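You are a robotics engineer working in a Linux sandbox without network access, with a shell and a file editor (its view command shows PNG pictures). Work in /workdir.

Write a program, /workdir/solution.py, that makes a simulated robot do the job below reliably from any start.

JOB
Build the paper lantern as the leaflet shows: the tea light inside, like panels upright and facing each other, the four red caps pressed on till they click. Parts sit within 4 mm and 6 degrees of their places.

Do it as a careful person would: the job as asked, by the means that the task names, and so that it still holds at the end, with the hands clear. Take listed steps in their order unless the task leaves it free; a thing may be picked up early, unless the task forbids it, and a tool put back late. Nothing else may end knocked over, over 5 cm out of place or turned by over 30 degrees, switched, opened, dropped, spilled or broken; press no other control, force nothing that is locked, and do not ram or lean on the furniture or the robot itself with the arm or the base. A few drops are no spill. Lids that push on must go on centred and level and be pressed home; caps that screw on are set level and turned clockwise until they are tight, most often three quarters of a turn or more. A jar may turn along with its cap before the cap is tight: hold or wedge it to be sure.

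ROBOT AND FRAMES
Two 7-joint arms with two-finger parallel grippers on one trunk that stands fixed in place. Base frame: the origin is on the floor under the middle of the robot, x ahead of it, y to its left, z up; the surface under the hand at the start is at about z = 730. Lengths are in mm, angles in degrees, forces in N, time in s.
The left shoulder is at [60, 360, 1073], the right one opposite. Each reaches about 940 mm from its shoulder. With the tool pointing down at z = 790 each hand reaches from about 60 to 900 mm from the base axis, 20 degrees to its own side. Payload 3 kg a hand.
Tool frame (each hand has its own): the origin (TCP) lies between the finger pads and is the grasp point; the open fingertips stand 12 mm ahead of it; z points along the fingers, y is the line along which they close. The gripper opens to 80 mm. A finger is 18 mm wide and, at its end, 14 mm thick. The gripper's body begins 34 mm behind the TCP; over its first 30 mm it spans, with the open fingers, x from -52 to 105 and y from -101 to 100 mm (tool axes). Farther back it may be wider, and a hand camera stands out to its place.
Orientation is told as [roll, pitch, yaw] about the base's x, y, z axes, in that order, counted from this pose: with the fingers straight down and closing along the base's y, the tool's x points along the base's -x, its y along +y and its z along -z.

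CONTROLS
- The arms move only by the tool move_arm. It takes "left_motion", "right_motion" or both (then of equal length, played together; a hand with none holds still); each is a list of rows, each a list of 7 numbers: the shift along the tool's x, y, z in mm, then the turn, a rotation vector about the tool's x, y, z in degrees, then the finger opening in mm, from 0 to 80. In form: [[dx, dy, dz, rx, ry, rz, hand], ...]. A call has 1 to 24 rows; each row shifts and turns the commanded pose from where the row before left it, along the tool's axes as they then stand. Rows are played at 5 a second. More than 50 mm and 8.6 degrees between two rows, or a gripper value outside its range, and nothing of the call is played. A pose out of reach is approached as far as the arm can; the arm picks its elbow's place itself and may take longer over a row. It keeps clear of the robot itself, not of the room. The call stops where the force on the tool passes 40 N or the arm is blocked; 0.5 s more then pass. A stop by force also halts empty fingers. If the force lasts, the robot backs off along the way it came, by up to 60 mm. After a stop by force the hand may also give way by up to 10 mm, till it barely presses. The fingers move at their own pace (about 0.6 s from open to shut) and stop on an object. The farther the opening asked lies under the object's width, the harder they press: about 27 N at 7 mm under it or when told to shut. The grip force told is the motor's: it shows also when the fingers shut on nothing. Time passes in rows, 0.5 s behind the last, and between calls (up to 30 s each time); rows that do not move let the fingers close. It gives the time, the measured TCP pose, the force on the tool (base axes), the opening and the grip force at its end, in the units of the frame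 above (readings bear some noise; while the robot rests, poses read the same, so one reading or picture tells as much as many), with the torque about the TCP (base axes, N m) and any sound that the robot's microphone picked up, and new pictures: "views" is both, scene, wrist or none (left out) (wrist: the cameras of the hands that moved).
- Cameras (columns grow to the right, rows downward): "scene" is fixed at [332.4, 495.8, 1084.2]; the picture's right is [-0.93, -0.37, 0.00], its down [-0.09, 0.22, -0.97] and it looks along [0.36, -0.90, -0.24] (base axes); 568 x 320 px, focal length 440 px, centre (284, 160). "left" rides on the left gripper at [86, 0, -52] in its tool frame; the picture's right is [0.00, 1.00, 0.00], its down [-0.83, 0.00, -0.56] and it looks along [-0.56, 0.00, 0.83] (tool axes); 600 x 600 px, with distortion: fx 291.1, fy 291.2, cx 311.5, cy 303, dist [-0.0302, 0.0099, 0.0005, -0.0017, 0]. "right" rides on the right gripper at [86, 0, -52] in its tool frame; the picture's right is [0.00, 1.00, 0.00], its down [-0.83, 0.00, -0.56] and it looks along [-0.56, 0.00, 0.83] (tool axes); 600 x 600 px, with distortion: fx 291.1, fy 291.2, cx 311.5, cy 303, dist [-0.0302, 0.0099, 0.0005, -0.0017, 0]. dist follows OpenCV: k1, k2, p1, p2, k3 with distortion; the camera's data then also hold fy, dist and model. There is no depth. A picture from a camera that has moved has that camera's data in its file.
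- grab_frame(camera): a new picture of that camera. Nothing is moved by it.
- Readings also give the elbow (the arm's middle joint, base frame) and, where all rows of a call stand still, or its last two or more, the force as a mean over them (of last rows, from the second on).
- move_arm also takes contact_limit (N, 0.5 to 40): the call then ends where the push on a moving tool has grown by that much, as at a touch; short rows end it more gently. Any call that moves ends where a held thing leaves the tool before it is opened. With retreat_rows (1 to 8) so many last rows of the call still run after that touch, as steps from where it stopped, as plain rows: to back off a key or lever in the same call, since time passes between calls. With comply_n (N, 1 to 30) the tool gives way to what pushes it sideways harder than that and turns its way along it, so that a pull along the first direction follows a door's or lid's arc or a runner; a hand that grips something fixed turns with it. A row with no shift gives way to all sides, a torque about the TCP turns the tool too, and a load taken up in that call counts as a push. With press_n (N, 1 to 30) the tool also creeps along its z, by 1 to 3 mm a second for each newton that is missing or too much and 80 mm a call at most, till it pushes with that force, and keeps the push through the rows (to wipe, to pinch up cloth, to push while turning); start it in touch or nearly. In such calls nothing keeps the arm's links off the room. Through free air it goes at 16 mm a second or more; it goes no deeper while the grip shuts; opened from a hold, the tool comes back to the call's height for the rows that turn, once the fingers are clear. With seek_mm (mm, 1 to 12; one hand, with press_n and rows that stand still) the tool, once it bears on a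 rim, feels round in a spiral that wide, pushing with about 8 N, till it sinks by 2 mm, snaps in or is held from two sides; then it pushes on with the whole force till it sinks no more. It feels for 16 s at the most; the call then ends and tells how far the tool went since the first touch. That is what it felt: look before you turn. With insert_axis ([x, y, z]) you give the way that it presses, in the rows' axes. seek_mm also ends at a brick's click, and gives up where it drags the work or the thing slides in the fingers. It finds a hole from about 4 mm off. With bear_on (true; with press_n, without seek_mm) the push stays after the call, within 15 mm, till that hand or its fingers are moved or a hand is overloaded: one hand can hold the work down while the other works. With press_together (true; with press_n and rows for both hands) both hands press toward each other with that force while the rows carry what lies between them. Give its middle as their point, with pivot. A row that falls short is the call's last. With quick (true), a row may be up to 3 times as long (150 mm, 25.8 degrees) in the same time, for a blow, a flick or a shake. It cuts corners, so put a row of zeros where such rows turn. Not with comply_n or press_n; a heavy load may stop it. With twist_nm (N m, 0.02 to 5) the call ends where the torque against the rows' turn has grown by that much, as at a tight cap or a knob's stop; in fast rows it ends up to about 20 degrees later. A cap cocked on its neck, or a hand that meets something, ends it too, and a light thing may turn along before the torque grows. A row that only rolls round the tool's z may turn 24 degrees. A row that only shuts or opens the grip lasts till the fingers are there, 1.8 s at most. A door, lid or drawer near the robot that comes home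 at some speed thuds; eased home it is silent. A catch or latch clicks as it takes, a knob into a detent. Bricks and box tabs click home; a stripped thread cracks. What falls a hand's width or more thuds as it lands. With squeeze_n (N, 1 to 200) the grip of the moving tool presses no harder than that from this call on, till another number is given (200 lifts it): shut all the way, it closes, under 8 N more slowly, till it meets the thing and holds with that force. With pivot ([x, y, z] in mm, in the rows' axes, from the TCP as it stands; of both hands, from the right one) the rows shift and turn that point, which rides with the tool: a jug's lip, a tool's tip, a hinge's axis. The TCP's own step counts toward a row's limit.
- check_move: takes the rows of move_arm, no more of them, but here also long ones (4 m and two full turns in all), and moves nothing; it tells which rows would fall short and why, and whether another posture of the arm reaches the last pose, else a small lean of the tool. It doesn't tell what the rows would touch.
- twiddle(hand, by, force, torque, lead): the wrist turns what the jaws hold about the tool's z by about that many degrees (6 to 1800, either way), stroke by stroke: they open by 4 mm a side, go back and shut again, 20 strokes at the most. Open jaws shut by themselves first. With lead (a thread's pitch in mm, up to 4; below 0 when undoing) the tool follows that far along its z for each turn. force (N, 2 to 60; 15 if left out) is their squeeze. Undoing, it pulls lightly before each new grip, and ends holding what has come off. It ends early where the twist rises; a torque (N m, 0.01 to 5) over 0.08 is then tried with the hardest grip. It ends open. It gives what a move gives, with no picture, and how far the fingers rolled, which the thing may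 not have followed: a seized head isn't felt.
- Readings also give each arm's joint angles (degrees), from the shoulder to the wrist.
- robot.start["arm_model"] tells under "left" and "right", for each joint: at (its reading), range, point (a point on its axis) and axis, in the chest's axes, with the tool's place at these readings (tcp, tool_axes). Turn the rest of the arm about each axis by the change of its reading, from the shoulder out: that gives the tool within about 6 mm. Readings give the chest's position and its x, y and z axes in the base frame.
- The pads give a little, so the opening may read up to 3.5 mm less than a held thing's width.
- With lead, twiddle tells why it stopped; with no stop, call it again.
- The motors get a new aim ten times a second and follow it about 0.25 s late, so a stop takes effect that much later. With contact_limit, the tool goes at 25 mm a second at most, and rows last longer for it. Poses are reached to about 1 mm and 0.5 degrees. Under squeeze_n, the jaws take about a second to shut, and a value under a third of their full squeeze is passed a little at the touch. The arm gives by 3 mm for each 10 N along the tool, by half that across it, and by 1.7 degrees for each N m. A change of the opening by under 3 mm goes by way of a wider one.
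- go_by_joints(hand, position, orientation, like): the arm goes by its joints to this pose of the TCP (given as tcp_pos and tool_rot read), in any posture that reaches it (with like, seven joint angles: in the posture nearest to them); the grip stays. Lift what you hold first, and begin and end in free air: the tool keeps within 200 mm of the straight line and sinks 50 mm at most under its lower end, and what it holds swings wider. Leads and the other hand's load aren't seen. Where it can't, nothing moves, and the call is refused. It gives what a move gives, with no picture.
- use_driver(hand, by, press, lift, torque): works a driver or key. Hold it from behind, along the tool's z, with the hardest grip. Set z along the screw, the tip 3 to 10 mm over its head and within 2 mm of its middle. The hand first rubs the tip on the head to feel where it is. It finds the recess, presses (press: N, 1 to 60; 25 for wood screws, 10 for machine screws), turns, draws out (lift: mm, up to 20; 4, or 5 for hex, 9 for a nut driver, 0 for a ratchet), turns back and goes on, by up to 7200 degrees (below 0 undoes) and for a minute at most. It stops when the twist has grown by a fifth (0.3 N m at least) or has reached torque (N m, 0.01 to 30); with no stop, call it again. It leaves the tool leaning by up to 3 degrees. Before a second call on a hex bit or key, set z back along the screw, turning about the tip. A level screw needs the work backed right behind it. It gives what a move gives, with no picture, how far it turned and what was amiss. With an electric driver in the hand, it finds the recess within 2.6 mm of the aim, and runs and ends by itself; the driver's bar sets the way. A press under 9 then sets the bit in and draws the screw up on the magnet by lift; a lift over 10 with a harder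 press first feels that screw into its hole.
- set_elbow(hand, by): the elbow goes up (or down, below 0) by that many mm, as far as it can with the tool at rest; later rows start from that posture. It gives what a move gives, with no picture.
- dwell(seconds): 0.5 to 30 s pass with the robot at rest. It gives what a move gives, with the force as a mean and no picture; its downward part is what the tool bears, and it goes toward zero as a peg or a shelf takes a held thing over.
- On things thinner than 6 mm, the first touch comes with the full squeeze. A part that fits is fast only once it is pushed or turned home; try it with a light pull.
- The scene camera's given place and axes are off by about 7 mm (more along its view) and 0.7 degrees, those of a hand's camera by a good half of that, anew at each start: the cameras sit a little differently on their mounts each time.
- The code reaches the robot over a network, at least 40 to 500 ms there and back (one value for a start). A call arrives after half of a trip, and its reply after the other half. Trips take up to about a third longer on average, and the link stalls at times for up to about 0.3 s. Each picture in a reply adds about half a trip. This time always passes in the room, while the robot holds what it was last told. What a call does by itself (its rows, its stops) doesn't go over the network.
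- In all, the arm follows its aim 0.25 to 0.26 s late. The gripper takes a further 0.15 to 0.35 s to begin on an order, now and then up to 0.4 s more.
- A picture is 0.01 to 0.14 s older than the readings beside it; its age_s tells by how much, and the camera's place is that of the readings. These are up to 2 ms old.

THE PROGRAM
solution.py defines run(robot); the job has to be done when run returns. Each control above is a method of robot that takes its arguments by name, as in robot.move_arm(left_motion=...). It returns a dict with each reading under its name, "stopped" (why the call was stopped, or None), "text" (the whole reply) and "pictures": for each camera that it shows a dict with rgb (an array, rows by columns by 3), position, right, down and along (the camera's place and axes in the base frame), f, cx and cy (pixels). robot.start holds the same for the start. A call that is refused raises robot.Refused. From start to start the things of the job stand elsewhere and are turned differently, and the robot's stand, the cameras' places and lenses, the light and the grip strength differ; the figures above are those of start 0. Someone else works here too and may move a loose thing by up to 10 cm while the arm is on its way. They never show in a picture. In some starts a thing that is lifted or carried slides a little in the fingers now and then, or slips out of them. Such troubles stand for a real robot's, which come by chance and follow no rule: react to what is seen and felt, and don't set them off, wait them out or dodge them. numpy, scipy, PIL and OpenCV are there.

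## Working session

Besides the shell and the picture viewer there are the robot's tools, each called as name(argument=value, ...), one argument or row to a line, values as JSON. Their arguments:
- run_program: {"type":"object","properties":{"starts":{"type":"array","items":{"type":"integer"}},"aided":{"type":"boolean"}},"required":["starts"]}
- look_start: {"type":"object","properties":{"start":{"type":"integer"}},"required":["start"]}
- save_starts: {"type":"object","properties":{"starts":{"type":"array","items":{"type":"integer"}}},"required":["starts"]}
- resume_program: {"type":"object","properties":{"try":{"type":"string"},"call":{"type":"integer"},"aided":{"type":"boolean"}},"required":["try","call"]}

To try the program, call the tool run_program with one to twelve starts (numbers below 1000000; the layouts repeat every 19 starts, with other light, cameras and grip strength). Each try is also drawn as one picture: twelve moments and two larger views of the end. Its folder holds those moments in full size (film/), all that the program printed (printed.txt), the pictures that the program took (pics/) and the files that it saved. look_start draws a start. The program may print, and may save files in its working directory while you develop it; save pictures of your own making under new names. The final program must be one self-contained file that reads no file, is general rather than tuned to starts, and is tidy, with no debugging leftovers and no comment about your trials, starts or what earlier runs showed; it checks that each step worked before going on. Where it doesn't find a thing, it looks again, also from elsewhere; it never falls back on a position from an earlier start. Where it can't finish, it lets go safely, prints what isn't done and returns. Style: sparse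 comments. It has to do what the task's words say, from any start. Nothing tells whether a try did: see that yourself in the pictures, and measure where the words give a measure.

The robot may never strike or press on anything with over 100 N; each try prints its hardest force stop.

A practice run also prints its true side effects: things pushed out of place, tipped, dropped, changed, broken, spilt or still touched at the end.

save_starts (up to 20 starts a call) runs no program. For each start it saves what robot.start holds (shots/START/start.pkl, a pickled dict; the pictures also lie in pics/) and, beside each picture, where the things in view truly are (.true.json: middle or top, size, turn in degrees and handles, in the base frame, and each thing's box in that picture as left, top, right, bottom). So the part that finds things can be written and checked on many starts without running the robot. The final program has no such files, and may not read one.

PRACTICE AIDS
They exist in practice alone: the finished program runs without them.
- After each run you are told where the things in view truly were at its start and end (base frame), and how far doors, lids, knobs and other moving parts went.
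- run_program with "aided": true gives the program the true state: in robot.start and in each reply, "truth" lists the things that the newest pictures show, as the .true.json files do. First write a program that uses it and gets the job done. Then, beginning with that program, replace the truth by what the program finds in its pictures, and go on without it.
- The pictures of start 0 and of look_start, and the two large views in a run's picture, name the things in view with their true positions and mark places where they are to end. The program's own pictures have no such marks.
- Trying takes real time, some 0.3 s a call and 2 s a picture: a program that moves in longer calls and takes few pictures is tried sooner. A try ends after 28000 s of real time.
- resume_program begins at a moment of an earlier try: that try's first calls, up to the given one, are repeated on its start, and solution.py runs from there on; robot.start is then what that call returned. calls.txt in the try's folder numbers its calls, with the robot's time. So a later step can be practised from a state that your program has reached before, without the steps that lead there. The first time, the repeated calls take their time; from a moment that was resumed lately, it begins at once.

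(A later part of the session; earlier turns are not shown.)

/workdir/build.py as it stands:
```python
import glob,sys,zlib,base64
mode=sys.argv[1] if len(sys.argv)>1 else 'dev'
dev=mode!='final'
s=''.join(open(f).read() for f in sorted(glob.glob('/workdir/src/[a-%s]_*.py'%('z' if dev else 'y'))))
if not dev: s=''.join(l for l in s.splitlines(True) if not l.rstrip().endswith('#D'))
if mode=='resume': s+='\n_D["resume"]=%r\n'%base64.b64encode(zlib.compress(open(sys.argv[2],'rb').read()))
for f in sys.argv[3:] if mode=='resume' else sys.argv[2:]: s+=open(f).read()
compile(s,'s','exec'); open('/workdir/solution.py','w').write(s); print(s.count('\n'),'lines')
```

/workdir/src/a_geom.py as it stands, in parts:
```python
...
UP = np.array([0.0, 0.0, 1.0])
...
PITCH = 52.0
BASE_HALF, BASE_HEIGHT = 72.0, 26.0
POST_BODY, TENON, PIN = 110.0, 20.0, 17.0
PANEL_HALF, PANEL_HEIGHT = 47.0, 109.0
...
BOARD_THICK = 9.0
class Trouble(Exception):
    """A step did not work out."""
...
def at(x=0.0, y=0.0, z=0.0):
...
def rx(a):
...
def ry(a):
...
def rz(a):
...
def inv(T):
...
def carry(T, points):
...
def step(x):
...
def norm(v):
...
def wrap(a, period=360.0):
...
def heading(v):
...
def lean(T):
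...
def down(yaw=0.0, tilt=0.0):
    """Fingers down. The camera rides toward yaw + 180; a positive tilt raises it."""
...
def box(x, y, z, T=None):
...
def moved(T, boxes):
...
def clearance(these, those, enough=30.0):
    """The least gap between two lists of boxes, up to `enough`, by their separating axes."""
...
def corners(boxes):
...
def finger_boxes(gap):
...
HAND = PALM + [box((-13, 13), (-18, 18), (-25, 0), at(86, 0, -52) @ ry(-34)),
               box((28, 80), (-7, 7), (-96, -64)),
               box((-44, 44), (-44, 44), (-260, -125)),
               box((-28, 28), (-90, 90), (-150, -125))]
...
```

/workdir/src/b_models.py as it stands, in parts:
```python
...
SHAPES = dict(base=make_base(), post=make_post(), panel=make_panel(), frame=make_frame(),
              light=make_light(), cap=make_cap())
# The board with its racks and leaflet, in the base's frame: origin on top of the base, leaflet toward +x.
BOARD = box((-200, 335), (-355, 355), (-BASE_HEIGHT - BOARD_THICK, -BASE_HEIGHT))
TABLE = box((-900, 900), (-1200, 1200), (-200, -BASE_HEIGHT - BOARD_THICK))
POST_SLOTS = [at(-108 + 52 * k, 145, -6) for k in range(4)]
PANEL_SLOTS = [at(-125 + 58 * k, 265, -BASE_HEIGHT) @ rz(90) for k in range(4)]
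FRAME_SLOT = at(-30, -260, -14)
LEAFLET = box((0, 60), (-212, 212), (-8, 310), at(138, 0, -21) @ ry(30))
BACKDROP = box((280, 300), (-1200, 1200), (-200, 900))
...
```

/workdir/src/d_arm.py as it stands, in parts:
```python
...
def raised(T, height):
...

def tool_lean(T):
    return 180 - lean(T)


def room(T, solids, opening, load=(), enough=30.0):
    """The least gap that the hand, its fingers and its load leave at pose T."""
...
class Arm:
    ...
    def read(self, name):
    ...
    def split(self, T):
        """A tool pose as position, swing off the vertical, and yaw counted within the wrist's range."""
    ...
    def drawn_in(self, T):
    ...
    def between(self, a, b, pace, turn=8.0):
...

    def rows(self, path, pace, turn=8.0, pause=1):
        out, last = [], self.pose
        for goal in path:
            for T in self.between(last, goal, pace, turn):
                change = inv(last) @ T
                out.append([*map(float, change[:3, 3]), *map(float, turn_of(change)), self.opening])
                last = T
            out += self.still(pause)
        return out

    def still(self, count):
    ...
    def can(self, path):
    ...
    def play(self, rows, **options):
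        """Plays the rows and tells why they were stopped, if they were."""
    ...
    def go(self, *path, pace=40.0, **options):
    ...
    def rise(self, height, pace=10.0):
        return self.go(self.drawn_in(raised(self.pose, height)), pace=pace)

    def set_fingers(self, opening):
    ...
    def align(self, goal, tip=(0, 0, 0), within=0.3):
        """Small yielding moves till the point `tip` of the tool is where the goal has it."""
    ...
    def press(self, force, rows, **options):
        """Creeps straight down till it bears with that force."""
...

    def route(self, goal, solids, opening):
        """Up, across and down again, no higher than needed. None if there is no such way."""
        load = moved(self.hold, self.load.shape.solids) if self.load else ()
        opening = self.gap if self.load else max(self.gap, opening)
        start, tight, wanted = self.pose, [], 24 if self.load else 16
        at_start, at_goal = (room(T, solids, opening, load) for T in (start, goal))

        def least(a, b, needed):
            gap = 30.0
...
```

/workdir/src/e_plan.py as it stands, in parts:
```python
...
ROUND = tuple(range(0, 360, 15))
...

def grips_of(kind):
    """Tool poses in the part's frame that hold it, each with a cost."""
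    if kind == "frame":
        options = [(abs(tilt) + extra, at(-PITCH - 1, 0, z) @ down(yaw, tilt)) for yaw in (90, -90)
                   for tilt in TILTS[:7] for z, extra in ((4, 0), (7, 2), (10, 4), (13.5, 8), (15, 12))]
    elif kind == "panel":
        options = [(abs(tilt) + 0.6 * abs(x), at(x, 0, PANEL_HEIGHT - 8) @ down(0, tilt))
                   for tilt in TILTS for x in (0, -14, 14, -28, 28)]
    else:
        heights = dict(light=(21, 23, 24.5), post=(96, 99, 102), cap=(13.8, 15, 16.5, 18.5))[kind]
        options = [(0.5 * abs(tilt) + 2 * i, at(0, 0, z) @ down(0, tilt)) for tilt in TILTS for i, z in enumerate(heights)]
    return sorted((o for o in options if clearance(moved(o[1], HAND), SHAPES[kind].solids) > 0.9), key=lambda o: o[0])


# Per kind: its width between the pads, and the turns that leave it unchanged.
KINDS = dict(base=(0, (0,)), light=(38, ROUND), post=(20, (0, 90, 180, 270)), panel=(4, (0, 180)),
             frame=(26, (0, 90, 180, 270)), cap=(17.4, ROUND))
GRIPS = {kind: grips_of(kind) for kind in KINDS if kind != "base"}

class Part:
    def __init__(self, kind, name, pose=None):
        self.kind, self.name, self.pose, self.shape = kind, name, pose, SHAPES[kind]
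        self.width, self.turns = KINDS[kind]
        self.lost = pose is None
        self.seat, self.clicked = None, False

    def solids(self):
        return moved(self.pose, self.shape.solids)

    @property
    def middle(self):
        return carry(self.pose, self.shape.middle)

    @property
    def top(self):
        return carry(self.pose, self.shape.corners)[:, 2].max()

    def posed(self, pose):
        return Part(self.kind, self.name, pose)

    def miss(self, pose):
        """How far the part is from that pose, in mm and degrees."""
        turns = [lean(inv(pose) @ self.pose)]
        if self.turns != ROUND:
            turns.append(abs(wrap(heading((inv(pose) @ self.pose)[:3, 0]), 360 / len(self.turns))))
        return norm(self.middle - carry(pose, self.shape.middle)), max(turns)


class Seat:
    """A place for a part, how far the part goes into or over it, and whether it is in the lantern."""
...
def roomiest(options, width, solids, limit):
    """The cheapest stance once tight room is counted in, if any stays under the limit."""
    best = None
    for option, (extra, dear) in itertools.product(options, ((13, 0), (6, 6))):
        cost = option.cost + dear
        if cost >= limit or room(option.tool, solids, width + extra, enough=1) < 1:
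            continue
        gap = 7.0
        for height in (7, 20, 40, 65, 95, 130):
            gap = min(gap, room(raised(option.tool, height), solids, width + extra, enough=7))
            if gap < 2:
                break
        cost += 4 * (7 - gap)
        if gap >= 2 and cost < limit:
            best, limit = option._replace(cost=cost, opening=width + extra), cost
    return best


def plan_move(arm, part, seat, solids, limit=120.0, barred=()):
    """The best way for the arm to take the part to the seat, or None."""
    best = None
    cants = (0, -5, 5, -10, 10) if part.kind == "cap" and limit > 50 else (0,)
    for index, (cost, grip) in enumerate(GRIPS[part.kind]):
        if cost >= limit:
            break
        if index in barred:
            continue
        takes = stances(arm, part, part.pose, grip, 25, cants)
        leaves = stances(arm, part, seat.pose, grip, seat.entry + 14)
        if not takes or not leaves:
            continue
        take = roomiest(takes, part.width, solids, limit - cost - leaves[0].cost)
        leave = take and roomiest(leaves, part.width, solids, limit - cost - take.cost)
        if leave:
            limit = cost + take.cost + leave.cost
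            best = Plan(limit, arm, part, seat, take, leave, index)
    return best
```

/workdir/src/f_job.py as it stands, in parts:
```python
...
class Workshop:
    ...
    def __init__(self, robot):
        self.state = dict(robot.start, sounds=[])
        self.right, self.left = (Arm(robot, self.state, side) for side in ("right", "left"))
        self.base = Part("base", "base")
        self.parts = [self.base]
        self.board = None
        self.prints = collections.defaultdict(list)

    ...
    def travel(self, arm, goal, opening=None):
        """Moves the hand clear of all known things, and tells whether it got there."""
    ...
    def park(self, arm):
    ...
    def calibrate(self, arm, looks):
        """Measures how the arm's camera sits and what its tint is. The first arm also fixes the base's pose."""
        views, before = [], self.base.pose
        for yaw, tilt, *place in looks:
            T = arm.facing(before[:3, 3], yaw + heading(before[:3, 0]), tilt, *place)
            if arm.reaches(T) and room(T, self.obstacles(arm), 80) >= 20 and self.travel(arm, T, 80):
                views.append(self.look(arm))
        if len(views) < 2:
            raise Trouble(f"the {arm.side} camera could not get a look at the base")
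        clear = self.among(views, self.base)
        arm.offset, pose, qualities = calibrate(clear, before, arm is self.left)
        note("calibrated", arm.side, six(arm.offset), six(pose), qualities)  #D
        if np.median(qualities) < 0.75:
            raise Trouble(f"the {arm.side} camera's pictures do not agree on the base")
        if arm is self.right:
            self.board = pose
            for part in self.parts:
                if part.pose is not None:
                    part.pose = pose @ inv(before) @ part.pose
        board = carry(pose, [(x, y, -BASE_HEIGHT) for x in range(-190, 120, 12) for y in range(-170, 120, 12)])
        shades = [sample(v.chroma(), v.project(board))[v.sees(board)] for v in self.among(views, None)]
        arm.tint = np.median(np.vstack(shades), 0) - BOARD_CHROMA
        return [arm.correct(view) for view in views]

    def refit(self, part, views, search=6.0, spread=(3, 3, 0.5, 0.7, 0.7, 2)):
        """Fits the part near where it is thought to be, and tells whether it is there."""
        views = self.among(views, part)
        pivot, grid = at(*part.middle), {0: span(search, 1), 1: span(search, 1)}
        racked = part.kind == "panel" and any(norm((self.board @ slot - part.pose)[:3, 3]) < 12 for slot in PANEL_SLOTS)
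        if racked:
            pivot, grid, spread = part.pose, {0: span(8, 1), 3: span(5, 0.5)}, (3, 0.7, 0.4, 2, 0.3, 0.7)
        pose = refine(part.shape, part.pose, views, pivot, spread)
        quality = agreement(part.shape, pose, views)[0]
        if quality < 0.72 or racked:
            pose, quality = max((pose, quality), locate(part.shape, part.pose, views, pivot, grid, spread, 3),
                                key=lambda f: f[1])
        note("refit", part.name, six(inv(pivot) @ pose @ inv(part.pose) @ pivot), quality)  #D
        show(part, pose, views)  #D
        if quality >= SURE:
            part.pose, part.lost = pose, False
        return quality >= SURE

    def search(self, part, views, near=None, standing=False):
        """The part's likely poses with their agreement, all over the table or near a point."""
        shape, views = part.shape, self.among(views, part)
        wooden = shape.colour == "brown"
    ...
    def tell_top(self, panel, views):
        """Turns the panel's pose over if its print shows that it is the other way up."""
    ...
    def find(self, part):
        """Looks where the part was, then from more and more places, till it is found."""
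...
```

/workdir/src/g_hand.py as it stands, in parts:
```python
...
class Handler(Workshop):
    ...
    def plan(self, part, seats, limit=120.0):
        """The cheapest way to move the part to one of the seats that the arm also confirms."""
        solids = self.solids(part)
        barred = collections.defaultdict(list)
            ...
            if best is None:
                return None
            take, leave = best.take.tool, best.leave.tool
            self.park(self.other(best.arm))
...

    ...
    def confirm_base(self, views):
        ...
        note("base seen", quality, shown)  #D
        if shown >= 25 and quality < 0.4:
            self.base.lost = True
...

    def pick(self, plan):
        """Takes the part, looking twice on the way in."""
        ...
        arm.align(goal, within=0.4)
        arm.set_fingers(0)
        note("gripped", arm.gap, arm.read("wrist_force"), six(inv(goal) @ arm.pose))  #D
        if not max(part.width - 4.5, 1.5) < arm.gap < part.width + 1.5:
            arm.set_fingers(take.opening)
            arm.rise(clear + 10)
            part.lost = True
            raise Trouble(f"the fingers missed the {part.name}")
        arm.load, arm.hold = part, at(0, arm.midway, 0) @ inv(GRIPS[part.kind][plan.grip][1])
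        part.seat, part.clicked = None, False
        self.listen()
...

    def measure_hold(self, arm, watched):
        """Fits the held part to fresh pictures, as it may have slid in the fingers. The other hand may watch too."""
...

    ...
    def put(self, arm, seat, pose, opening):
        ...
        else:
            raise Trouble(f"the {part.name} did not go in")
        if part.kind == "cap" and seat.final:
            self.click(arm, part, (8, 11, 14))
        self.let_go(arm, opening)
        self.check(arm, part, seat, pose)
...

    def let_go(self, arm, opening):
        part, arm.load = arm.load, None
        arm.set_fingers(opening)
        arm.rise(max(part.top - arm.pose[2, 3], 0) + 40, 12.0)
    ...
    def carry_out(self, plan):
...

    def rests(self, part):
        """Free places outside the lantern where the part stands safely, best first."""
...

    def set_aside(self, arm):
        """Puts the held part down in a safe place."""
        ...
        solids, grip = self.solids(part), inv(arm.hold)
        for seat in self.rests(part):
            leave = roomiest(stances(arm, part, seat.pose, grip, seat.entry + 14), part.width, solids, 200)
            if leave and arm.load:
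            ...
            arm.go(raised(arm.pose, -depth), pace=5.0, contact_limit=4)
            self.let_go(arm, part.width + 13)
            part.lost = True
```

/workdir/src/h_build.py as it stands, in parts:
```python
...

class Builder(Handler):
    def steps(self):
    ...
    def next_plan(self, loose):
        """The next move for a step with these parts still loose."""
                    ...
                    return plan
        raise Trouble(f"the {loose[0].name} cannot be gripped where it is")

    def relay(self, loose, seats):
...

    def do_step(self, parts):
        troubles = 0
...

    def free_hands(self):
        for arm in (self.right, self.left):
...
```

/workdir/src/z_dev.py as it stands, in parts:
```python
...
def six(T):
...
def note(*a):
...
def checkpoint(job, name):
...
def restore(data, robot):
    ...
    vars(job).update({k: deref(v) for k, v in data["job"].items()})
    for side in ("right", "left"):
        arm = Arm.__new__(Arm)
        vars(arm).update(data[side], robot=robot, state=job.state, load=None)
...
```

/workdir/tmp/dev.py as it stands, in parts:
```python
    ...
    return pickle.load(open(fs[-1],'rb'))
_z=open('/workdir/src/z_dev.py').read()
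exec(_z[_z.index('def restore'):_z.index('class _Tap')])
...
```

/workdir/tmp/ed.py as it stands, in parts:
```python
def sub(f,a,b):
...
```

```bash
cd /workdir && cp -r src tmp/src_022 && git init -q 2>/dev/null; rm -rf .git; mv src/h_build.py src/i_build.py && cat > tmp/p1.py <<'E'
exec(open('/workdir/tmp/ed.py').read())
# --- arm
sub('d_arm.py','''def tool_lean(T):''','''def backed(T, height):
    """The tool raised, at first along the plane between its pads."""
    y = T[:3, 1]
    return at(*height * UP - y * (1, 1, 0) * y[2] * min(height, 45) / (1 - y[2] ** 2)) @ T


def tool_lean(T):''')
sub('d_arm.py','''    def rows(self, path, pace, turn=8.0, pause=1):
        out, last = [], self.pose
''','''    def rows(self, path, pace, turn=8.0, pause=1, start=None):
        out, last = [], self.pose if start is None else start
''')
sub('d_arm.py','self.drawn_in(raised(self.pose, height)), pace=pace)','self.drawn_in(backed(self.pose, height)), pace=pace)')
sub('d_arm.py','''    def route(self, goal''','''    def touch_down(self, goal):
        """Feels for the surface at that pose and tells how much higher it is, or None if it is not there."""
        if self.go(raised(goal, 3.5), pace=4.0, contact_limit=3):
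            return None
        self.align(raised(goal, 2.5), within=0.6)
        self.press(2, 12)
        self.play(self.still(1))
        height = self.pose[2, 3] - goal[2, 3]
        return height if abs(height) < 2.5 else None

    def route(self, goal''')
# --- grips
between('e_plan.py','def grips_of','# Per kind','''MAKESHIFT, ANY_COST = 125, 260


def grips_of(kind):
    """Tool poses in the part's frame that hold it, each with a cost."""
    if kind == "frame":
        return [(abs(tilt) + extra, at(-PITCH - 1, 0, z) @ down(yaw, tilt)) for yaw in (90, -90)
                for tilt in TILTS[:7] for z, extra in ((4, 0), (7, 2), (10, 4), (13.5, 8), (15, 12))]
    if kind == "panel":
        return [(abs(tilt) + 0.6 * abs(x), at(x, 0, PANEL_HEIGHT - 8) @ down(0, tilt))
                for tilt in TILTS for x in (0, -14, 14, -28, 28)]
    heights = dict(light=(21, 23, 24.5), post=(96, 99, 102), cap=(13.8, 15, 16.5, 18.5))[kind]
    return [(0.5 * abs(tilt) + 2 * i, at(0, 0, z) @ down(0, tilt)) for tilt in TILTS for i, z in enumerate(heights)]


def makeshift_grips(kind):
    """Grips that serve only to set a fallen part right: on any edge of a panel, and across anything that lies."""
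    if kind == "frame":
        return []
    if kind == "panel":
        halves = (PANEL_HALF, PANEL_HEIGHT / 2)
        return [(MAKESHIFT + 0.1 * abs(tilt - 45 * x), at(0, 0, halves[1]) @ ry(90 * edge)
                 @ at(x * (halves[edge % 2] - 11), 0, halves[1 - edge % 2] - 8) @ down(0, tilt))
                for edge in range(4) for x in (0, -0.5, 0.5, -1, 1) for tilt in (0, -15, 15, -30, 30, -45, 45, -55, 55)]
    offsets, heights = dict(light=((0, 5), (17, 10, 21)), post=((5, 8), (90, 70, 50, 20)), cap=((6, 8.5), (13, 9, 17)))[kind]
    return [(MAKESHIFT + 0.5 * x + i, at(side * x, 0, z) @ down(0, side * tilt)) for side in (-1, 1)
            for tilt in (35, 45, 55, 70, 90, 110, 135) for x in offsets for i, z in enumerate(heights)]


''')
sub('e_plan.py','''GRIPS = {kind: grips_of(kind) for kind in KINDS if kind != "base"}''','''GRIPS = {kind: sorted((option for option in grips_of(kind) + makeshift_grips(kind)
                       if clearance(moved(option[1], HAND), SHAPES[kind].solids) > 0.9), key=lambda option: option[0])
         for kind in KINDS if kind != "base"}''')
sub('e_plan.py','room(raised(option.tool, height), solids','room(backed(option.tool, height), solids')
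sub('e_plan.py','''    def posed(self, pose):''','''    @property
    def fallen(self):
        return lean(self.pose) > 12

    def posed(self, pose):''')
sub('e_plan.py','''    cants = (0, -5, 5, -10, 10) if part.kind == "cap" and limit > 50 else (0,)
''','''    cants = (0, -5, 5, -10, 10) if part.kind == "cap" and limit > 50 and not part.fallen else (0,)
''')
# --- workshop
sub('f_job.py','''        racked = part.kind == "panel" and any(norm((self.board @ slot - part.pose)[:3, 3]) < 12 for slot in PANEL_SLOTS)
        if racked:
            pivot, grid, spread = part.pose, {0''','''        racked = [T for T in self.board @ np.array(PANEL_SLOTS) if part.kind == "panel"
                  and norm(carry(inv(T), part.middle) - 50 * UP) < 14 and abs(T[:3, 1] @ part.pose[:3, 1]) > 0.99]
        if racked:
            pivot, grid, spread = racked[0], {0''')
sub('f_job.py','''                part.pose, part.lost = pose, False
                if part.kind == "panel":
                    self.tell_top(part, views)
                return True
        return False
''','''                self.settle(part, pose)
                if part.kind == "panel":
                    self.tell_top(part, views)
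                return True
        return False

    def settle(self, part, pose):
        """Takes the pose over. A round part is turned to have its y level, and the base takes its load along."""
        if part.turns == ROUND:
            pose = pose @ rz(heading(-pose[2, :2]))
        if part is self.base:
            pose = at(*pose[:2, 3], self.board[2, 3]) @ rz(heading(self.board[:3, 0]) + wrap(
                heading(pose[:3, 0]) - heading(self.board[:3, 0]), 90))
            change = pose @ inv(self.built_on)
            for other in self.parts:
                if other.seat:
                    other.pose, other.seat = change @ other.pose, Seat(change @ other.seat.pose, other.seat.entry)
            self.built_on = pose
        part.pose, part.lost = pose, False
''')
sub('f_job.py','''        self.board = None
''','''        self.board = self.built_on = None
''')
sub('f_job.py','''            self.board = pose
            for part''','''            self.board = self.built_on = pose
            for part''')
# --- handler
sub('g_hand.py','shown >= 25 and quality < 0.4','shown >= 25 and quality < 0.3')
s=open('/workdir/src/g_hand.py').read()
a=s.index('    def pick('); b=s.index('    def measure_hold')
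s=s[:a]+s[a:b].replace('raised(','backed(')+s[b:]
open('/workdir/src/g_hand.py','w').write(s)
sub('g_hand.py','''        arm.set_fingers(0)
        note("gripped", arm.gap, arm.read("wrist_force"), six(inv(goal) @ arm.pose))  #D
        if not max(part.width - 4.5, 1.5) < arm.gap < part.width + 1.5:
            arm.set_fingers(take.opening)
            arm.rise(clear + 10)
            part.lost = True
            raise Trouble(f"the fingers missed the {part.name}")
        arm.load, arm.hold = part, at(0, arm.midway, 0) @ inv(GRIPS[part.kind][plan.grip][1])
''','''        self.grasp(arm, part, GRIPS[part.kind][plan.grip][1])

    def grasp(self, arm, part, grip):
        """Shuts the fingers round the part and lifts it."""
        opening = arm.opening
        arm.set_fingers(0)
        note("gripped", arm.gap, arm.read("wrist_force"))  #D
        if not max(part.width - 4.5, 1.5) < arm.gap < part.width + 1.5:
            self.let_go(arm, part, opening)
            part.lost = True
            raise Trouble(f"the fingers missed the {part.name}")
        arm.load, arm.hold = part, at(0, arm.midway, 0) @ inv(grip)
''')
sub('g_hand.py','''    def let_go(self, arm, opening):
        part, arm.load = arm.load, None
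''','''    def let_go(self, arm, part, opening):
        arm.load = None
''')
sub('g_hand.py','self.let_go(arm, opening)','self.let_go(arm, part, opening)')
sub('g_hand.py','self.let_go(arm, part.width + 13)','self.let_go(arm, part, part.width + 13)')
sub('g_hand.py','''        else:
            raise Trouble(f"the {part.name} did not go in")''','''        else:
            self.base.lost = seat.final
            raise Trouble(f"the {part.name} did not go in")''')
between('g_hand.py','    def rests(','    def set_aside','''    def rests(self, part, tips=(0,)):
        """Free places outside the lantern where the part rests safely, tipped by one of these angles. Best first."""
        others = [solid for other in self.parts if other is not part and other.pose is not None for solid in other.solids()]
        seats = []
        for tip in tips:
            lowest = carry(ry(tip), part.shape.corners)[:, 2].min()
            tipped = at(-carry(ry(tip), part.shape.middle)[0], 0, -lowest) @ ry(tip) if tip else np.eye(4)
            if part.kind in RACKS and (part.kind == "panel" or not tip):
                slots, entry = RACKS[part.kind]
                places = [self.board @ slot @ tipped for slot in slots]
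                seats += [Seat(T, entry, False) for T in places if clearance(part.posed(T).solids(), others) > 3]
            else:
                solids = self.solids(part)[2:]
                places = [self.board @ at(x, y, -BASE_HEIGHT) @ rz(90) @ tipped
                          for x in (-170, -145) for y in range(-200, 101, 20)]
                places.sort(key=lambda T: 0.02 * norm(T[:3, 3] - part.middle) - clearance(part.posed(T).solids(), solids, 60))
                seats += [Seat(T, 0, False) for T in places[:2]]
        return seats

''')
sub('g_hand.py','''        for seat in self.rests(part):
            leave =''','''        for seat in self.rests(part, (0, 90, -90, 180)[:dict(frame=1, panel=4).get(part.kind, 3)]):
            leave =''')
sub('b_models.py','''LEAFLET = box''','''RACKS = dict(post=(POST_SLOTS, TENON), panel=(PANEL_SLOTS, 12), frame=([FRAME_SLOT], 0))
LEAFLET = box''')
sub('b_models.py','''BOARD = box((-200, 335)''','''BOARD_FRONT = -200.0
BOARD = box((BOARD_FRONT, 335)''')
# --- builder
sub('i_build.py','class Builder(Handler):','class Builder(Rescuer):')
sub('i_build.py','''        raise Trouble(f"the {loose[0].name} cannot be gripped where it is")
''','''        return None
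''')
between('i_build.py','    def do_step','    def free_hands','''    def advance(self, loose):
        """Makes one move: finds what is lost, sets right what has fallen, else goes on with the step."""
        for part in self.parts:
            if part.lost:
                self.find(part)
        if any(self.set_right(part) for part in self.parts if part.seat is None and part.fallen):
            return
        plan = self.next_plan(loose)
        if plan:
            self.carry_out(plan)
        elif not any(self.shove(part) for part in loose):
            loose[0].lost = True
            raise Trouble(f"the {loose[0].name} cannot be gripped where it is")

    def do_step(self, parts):
        troubles = collections.Counter()
        for _ in range(6 * len(parts) + 30):
            loose = [part for part in parts if part.seat is None]
            if not loose:
                return
            try:
                self.advance(loose)
            except Trouble as trouble:
                print(trouble)
                note("TROUBLE", trouble)  #D
                troubles[str(trouble)] += 1
                self.free_hands()
                if troubles[str(trouble)] > 5:
                    raise
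            checkpoint(self, "")  #D
        raise Trouble("the step took too many moves")

''')
E
python3 tmp/p1.py && cat > src/h_fallen.py <<'E'


# ---------------------------------------------------------------- parts that have fallen

PRY_GAP, PRY_FORCE = 40.0, 11.0
Shove = collections.namedtuple("Shove", "arm opening start touch motions grounded")


def arc(middle, course, turn, length):
    """Level rigid motions that carry the point along an arc, in steps of 10 mm."""
    count, start = round(length / 10), at(*middle) @ rz(course)
    half = rz(turn / count / 2)
    return [start @ np.linalg.matrix_power(half @ at(10) @ half, i + 1) @ inv(start) for i in range(count)]


def pried(corner, length, angle, squeeze=0.0):
    """The middle of the free edge of a panel that is swung up by that angle, its foot in the corner."""
    return carry(corner @ ry(angle), (squeeze - length, 0, 2)) - 2 * math.sin(math.radians(angle)) * 2 * corner[:3, 0]


def prying(corner, tip, angle, side):
    """The tool pose that has the inner edge of one fingertip at `tip`, rolled to suit the panel's angle."""
    roll = max(5.5 - 0.6 * angle, -35)
    return at(*tip) @ down(heading(side * corner[:3, 0]) - 90) @ rx(-side * roll) @ at(0, side * PRY_GAP / 2, -12)


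class Rescuer(Handler):
    """Gets fallen parts back on their feet. A flat panel is slid off the board and pried up against its edge."""

    def set_right(self, part):
        """Makes one move toward standing the part up, and tells whether there was one to make."""
        rests, solids = self.rests(part), self.solids(part)
        plan = self.plan(part, rests, ANY_COST)
        if plan is None and part.kind != "frame":
            halfway = [seat for seat in self.rests(part, (90, -90)) if max(part.miss(seat.pose)) > 20
                       and any(plan_move(self.right, part.posed(seat.pose), rest, solids, ANY_COST) for rest in rests)]
            plan = self.plan(part, halfway, ANY_COST)
        if plan:
            self.carry_out(plan)
        return bool(plan) or part.kind == "panel" and self.pry(part) or self.shove(part)

    def corner(self, y):
        """A place where the board's front edge meets the table."""
        return self.board @ at(BOARD_FRONT, y, -BASE_HEIGHT - BOARD_THICK)

    def pry_paths(self, panel, y, length):
        """The arms and finger sides with room to pry the panel up at that place, each with its path."""
        corner, solids = self.corner(y), self.solids(panel)[2:]
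        swept = [box((-150, 0), (-60, 60), (0, 4), corner), box((0, 4), (-60, 60), (12, 110), corner @ ry(32))]
        for arm, side in itertools.product((self.right, self.left), (-1, 1)):
            path = [prying(corner, pried(corner, length, angle), angle, side) for angle in (0, 30, 60, 100, 106)]
            if (clearance(swept, solids) > 3 and all(map(arm.reaches, path))
                    and all(room(T, solids, PRY_GAP) > 6 for T in path)):
                yield arm, side, path

    def pry(self, panel):
        """Swings a panel that lies against the board's edge up and over onto the other finger, and racks it."""
        points = carry(inv(self.corner(0)), carry(panel.pose, panel.shape.corners))
        if np.abs(np.sort(points[:, 0])[4:]).max() > 4 or points[:, 2].max() > 8:
            return False
        length = min((PANEL_HEIGHT, 2 * PANEL_HALF), key=lambda size: abs(size - np.ptp(points[:, 0])))
        y = points[:, 1].mean()
        for arm, side, path in self.pry_paths(panel, y, length):
            self.park(self.other(arm))
            start = at(*-9 * self.board[:3, 0] - 0.65 * UP) @ path[0]
            if arm.can([raised(start, 30), start, *path]) and self.travel(arm, raised(start, 25), PRY_GAP):
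                note("PRY", arm.side, side, y, length)  #D
                panel.lost = True
                if arm.touch_down(start) is None or not self.swing_up(arm, panel, self.corner(y), length, side):
                    arm.go(at(*-8 * self.board[:3, 0]) @ arm.pose, raised(arm.pose, 40), pace=8.0)
                    raise Trouble(f"the {panel.name} could not be pried up")
                self.set_aside(arm)
                return True
        return False

    def swing_up(self, arm, panel, corner, length, side):
        """The arm's own give keeps the panel wedged, so the rows count from where it was told to be."""
        ahead, told = corner[:3, 0], arm.pose

        def tip():
            return carry(arm.pose, (0, -side * PRY_GAP / 2, 12))

        def follow(*path, pace=20.0):
            nonlocal told
            rows, told = arm.rows(path, pace, pause=0, start=told), path[-1]
            arm.play(rows)
            note("pry", carry(inv(corner), tip()), arm.read("wrist_force"))  #D
            return norm(arm.read("wrist_force"))

        aim = tip() + 0.2 * UP + ahead * (-length - carry(inv(corner), tip())[0])
        for _ in range(9):
            aim += 1.4 * ahead
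            if follow(prying(corner, aim, 0, side), pace=2.0) > PRY_FORCE:
                break
        else:
            return False
        squeeze = (aim - tip()) @ ahead
        felt = at(*aim - pried(corner, length, 0, squeeze)) @ corner
        if follow(*(prying(felt, pried(felt, length, angle, squeeze * (1 - angle / 330)), angle, side)
                    for angle in np.linspace(0, 98, 25)[1:])) < 3:
            return False
        follow(prying(felt, pried(felt, length, 99, -2.5), 99, side), pace=2.5)
        caught = felt @ at(-7, 0, 1) @ ry(110) @ inv(corner @ at(0, 0, 2))
        goal = felt @ at(-7, 0, 1) @ ry(20) @ at(0, 0, length - 9) @ down(-90 * side)
        follow(goal, pace=3.0)
        panel.pose = caught @ panel.pose
        grip = inv(panel.pose) @ goal
        grip[1, 3] = 0
        self.grasp(arm, panel, grip)
        panel.lost = False
        return True

    def destination(self, part):
        """Where the part's middle should be slid to: a panel to where it can be pried up, all else to open ground."""
        here = carry(inv(self.board), part.middle)
        if part.kind != "panel":
            return self.rests(part, (90,))[0].pose[:3, 3] if part.kind != "frame" else carry(self.board, (-160, -130, 0))
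        lanes = sorted([here[1], *range(-280, 281, 20)], key=lambda y: abs(y - here[1]))
        y = next((y for y in lanes if all(any(self.pry_paths(part, y + off, PANEL_HEIGHT)) for off in (-12, 12))), here[1])
        return carry(self.corner(y), (-PANEL_HEIGHT / 2 - 12, 0, 0))

    def slides(self, part):
        """Courses and motions that bring the part nearer to its destination, best first."""
        goal, ahead = self.destination(part), heading(self.board[:3, 0])
        flat = part.kind == "panel" and abs(part.pose[2, 1]) > 0.9
        askew = wrap(ahead - heading(part.pose[:3, 2]), 90) if flat else 0
        here, there = carry(inv(self.board), [part.middle, goal])

        def left_to_go(middle, turn):
            return norm((goal - middle)[:2]) + 2.5 * abs(askew - turn) * (here[0] < BOARD_FRONT + 60)

        if flat and part.top < self.corner(0)[2, 3] + 8 and abs(askew) < 8 and abs(here[1] - there[1]) < 10:
            gap = -carry(inv(self.corner(0)) @ part.pose, part.shape.corners)[:, 0].max()
            yield ahead, arc(part.middle, ahead, 0, gap + 14), True
        courses = [(ahead + angle, 0) for angle in range(0, 360, 15)]
        courses += [(ahead - askew + angle, askew) for angle in range(0, 360, 90) if flat]
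        options = []
        for (course, turn), length in itertools.product(courses, (20, 40, 60, 80, 110, 140)):
            motions = arc(part.middle, course, turn, length)
            gain = left_to_go(part.middle, 0) - left_to_go(carry(motions[-1], part.middle), turn)
            slant = abs(wrap(course - ahead + askew, 90)) * flat
            if length > 1.1 * abs(turn):
                options.append((gain - 0.1 * length - 0.4 * slant, course, motions))
        options.sort(key=lambda option: -option[0])
        solids = self.solids(part)
        sunk = min(clearance(part.solids(), solids), 0) - 1
        blocked = []
        for worth, course, motions in options:
            if worth > -45:
                free = all(clearance(moved(M, part.solids()), solids, 1) > sunk for M in motions)
                if free:
                    yield course, motions, False
                else:
                    blocked.append((course, motions, False))
        yield from blocked

    def pusher(self, part, course, motions):
        """Ways to set the fingers behind the part and follow its motions with room to spare."""
        solids, body = self.solids(part), part.solids()
        back = rz(course + 180)[:3, 0]
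        behind = part.middle + back * (((corners(body) - part.middle) @ back).max() + 12)
        floor = self.floor(np.array([behind, part.middle])).max()
        wide = dict(panel=52, frame=52, post=36, light=14, cap=4)[part.kind]
        hands = [(yaw, wide) for yaw in (0, 180)] + [(yaw, 0) for yaw in (0, 180, 90, -90)]
        heights = [h for h in (0, 7, 14, 22, 28, 40, 55, 70, 90, 110, 130) if floor + h < part.top - 2.5]
        for height, tilt, (yaw, opening) in itertools.product(heights, (0, -15, 15, -30, 30), hands):
            T = down(course + yaw, tilt)
            tips = corners(moved(T, finger_boxes(opening)[::3]))
            T = at(*part.middle[:2], floor + height - tips[:, 2].min()) @ T
            offsets = np.arange(part.shape.size + 30, 0, -1.5)
            meets = next((d for d in offsets if clearance(moved(at(*back * d + 2 * UP) @ T, finger_boxes(opening)), body, 1) < 0), None)
            if meets is None:
                continue
            start, touch = (at(*back * d) @ T for d in (meets + 7, meets + 0.7))
            path = [raised(start, h) for h in (100, 70, 45, 20, 8, 2)]
            if (all(room(P, solids + body, opening, enough=2) > 1.5 for P in path)
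                    and all(room(raised(M @ touch, 2), solids, opening, enough=2) > 1.5 for M in motions)):
                for arm in (self.right, self.left):
                    if all(map(arm.reaches, (path[0], start, motions[-1] @ touch))):
                        yield Shove(arm, opening, start, touch, motions, height == 0 and floor == self.floor(start[None, :3, 3])[0])

    def shove(self, part):
        """Pushes the part a stretch with the fingers' sides, and tells whether there was a way to."""
        fresh = (slide for slide in self.slides(part) if not any(
            norm(place - part.middle) < 6 and abs(wrap(slide[0] - course)) < 20 for place, course in self.shoved))
        for course, motions, _ in itertools.islice(fresh, 60):
            for way in itertools.islice(self.pusher(part, course, motions), 3):
                arm, path = way.arm, [M @ way.touch for M in motions]
                self.park(self.other(arm))
                above = raised(way.start, 25)
                if arm.can([above, way.start, *path[::-3][::-1]]) and self.travel(arm, above, way.opening):
                    note("SHOVE", part.name, arm.side, course, len(motions), way.opening, arm.split(way.start), way.grounded)  #D
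                    self.shoved.append((part.middle, course))
                    self.push(part, way, path)
                    return True
        return False

    def push(self, part, way, path):
        arm = way.arm
        if way.grounded:
            lift = arm.touch_down(way.start)
        else:
            lift = None if arm.go(raised(way.start, 1), pace=4.0, contact_limit=3) else 0
        if lift is not None:
            path = [raised(T, lift + 1) for T in (way.start, way.touch, *path)]
            arm.play(arm.rows(path, 5.0, pause=0), contact_limit=4)
            change = arm.pose @ inv(path[1])
            note("pushed", lift, six(inv(path[-1]) @ arm.pose))  #D
            swept = [solid for M in way.motions for solid in moved(M, part.solids())]
            for other in self.parts[1:]:
                other.lost |= other.seat is None and other.pose is not None and clearance(other.solids(), swept) < 1
            part.pose = change @ part.pose
            arm.go(change @ raised(way.start, lift + 2), pace=5.0)
        part.lost = True
        arm.go(arm.drawn_in(raised(arm.pose, 40)), pace=10.0, contact_limit=6)
E
python3 - <<'E'
exec(open('/workdir/tmp/ed.py').read())
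sub('f_job.py','''        self.prints = collections''','''        self.shoved = []
        self.prints = collections''')
sub('z_dev.py','''    for side in ("right", "left"):
        arm = Arm.__new__''','''    vars(job).setdefault("shoved", []); vars(job).setdefault("built_on", job.base.pose)
    for side in ("right", "left"):
        arm = Arm.__new__''')
E
cat > exp/e13.py <<'E'

def experiment(job):
    job.right.opening = 60.0; job.right.play(job.right.still(1)); job.right.rise(40)
    for _ in range(8):
        part = job.panels[0]
        if part.lost: job.find(part)
        print(carry(inv(job.board), part.middle), round(lean(part.pose)))
        if not part.fallen: break
        try: print(job.set_right(part))
        except Trouble as t: print(t); job.free_hands()
        checkpoint(job, "")
E
python3 build.py resume runs/020_start25/check_0299.pkl exp/e13.py; cat > tmp/t18.py <<'E'
exec(open('/workdir/tmp/dev.py').read())
print({k:len(v) for k,v in GRIPS.items()})
for L in (109,):
  for a in (0,30,90): print(a,pried(np.eye(4),L,a))
E
python3 tmp/t18.py
```

```text
2105 lines
{'light': 153, 'post': 152, 'panel': 238, 'frame': 70, 'cap': 176}
0 [-109.    0.    2.]
30 [-95.4    0.    56.23]
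90 [ -2.   0. 109.]
```

```bash
cd /workdir; wc -l src/*.py; cat exp/e13.py; cat build.py
```

```text
  204 src/a_geom.py
  145 src/b_models.py
  317 src/c_vision.py
  220 src/d_arm.py
  139 src/e_plan.py
  294 src/f_job.py
  249 src/g_hand.py
  215 src/h_fallen.py
  163 src/i_build.py
  146 src/z_dev.py
 2092 total

def experiment(job):
    job.right.opening = 60.0; job.right.play(job.right.still(1)); job.right.rise(40)
    for _ in range(8):
        part = job.panels[0]
        if part.lost: job.find(part)
        print(carry(inv(job.board), part.middle), round(lean(part.pose)))
        if not part.fallen: break
        try: print(job.set_right(part))
        except Trouble as t: print(t); job.free_hands()
        checkpoint(job, "")
import glob,sys,zlib,base64
mode=sys.argv[1] if len(sys.argv)>1 else 'dev'
dev=mode!='final'
s=''.join(open(f).read() for f in sorted(glob.glob('/workdir/src/[a-%s]_*.py'%('z' if dev else 'y'))))
if not dev: s=''.join(l for l in s.splitlines(True) if not l.rstrip().endswith('#D'))
if mode=='resume': s+='\n_D["resume"]=%r\n'%base64.b64encode(zlib.compress(open(sys.argv[2],'rb').read()))
for f in sys.argv[3:] if mode=='resume' else sys.argv[2:]: s+=open(f).read()
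compile(s,'s','exec'); open('/workdir/solution.py','w').write(s); print(s.count('\n'),'lines')
```

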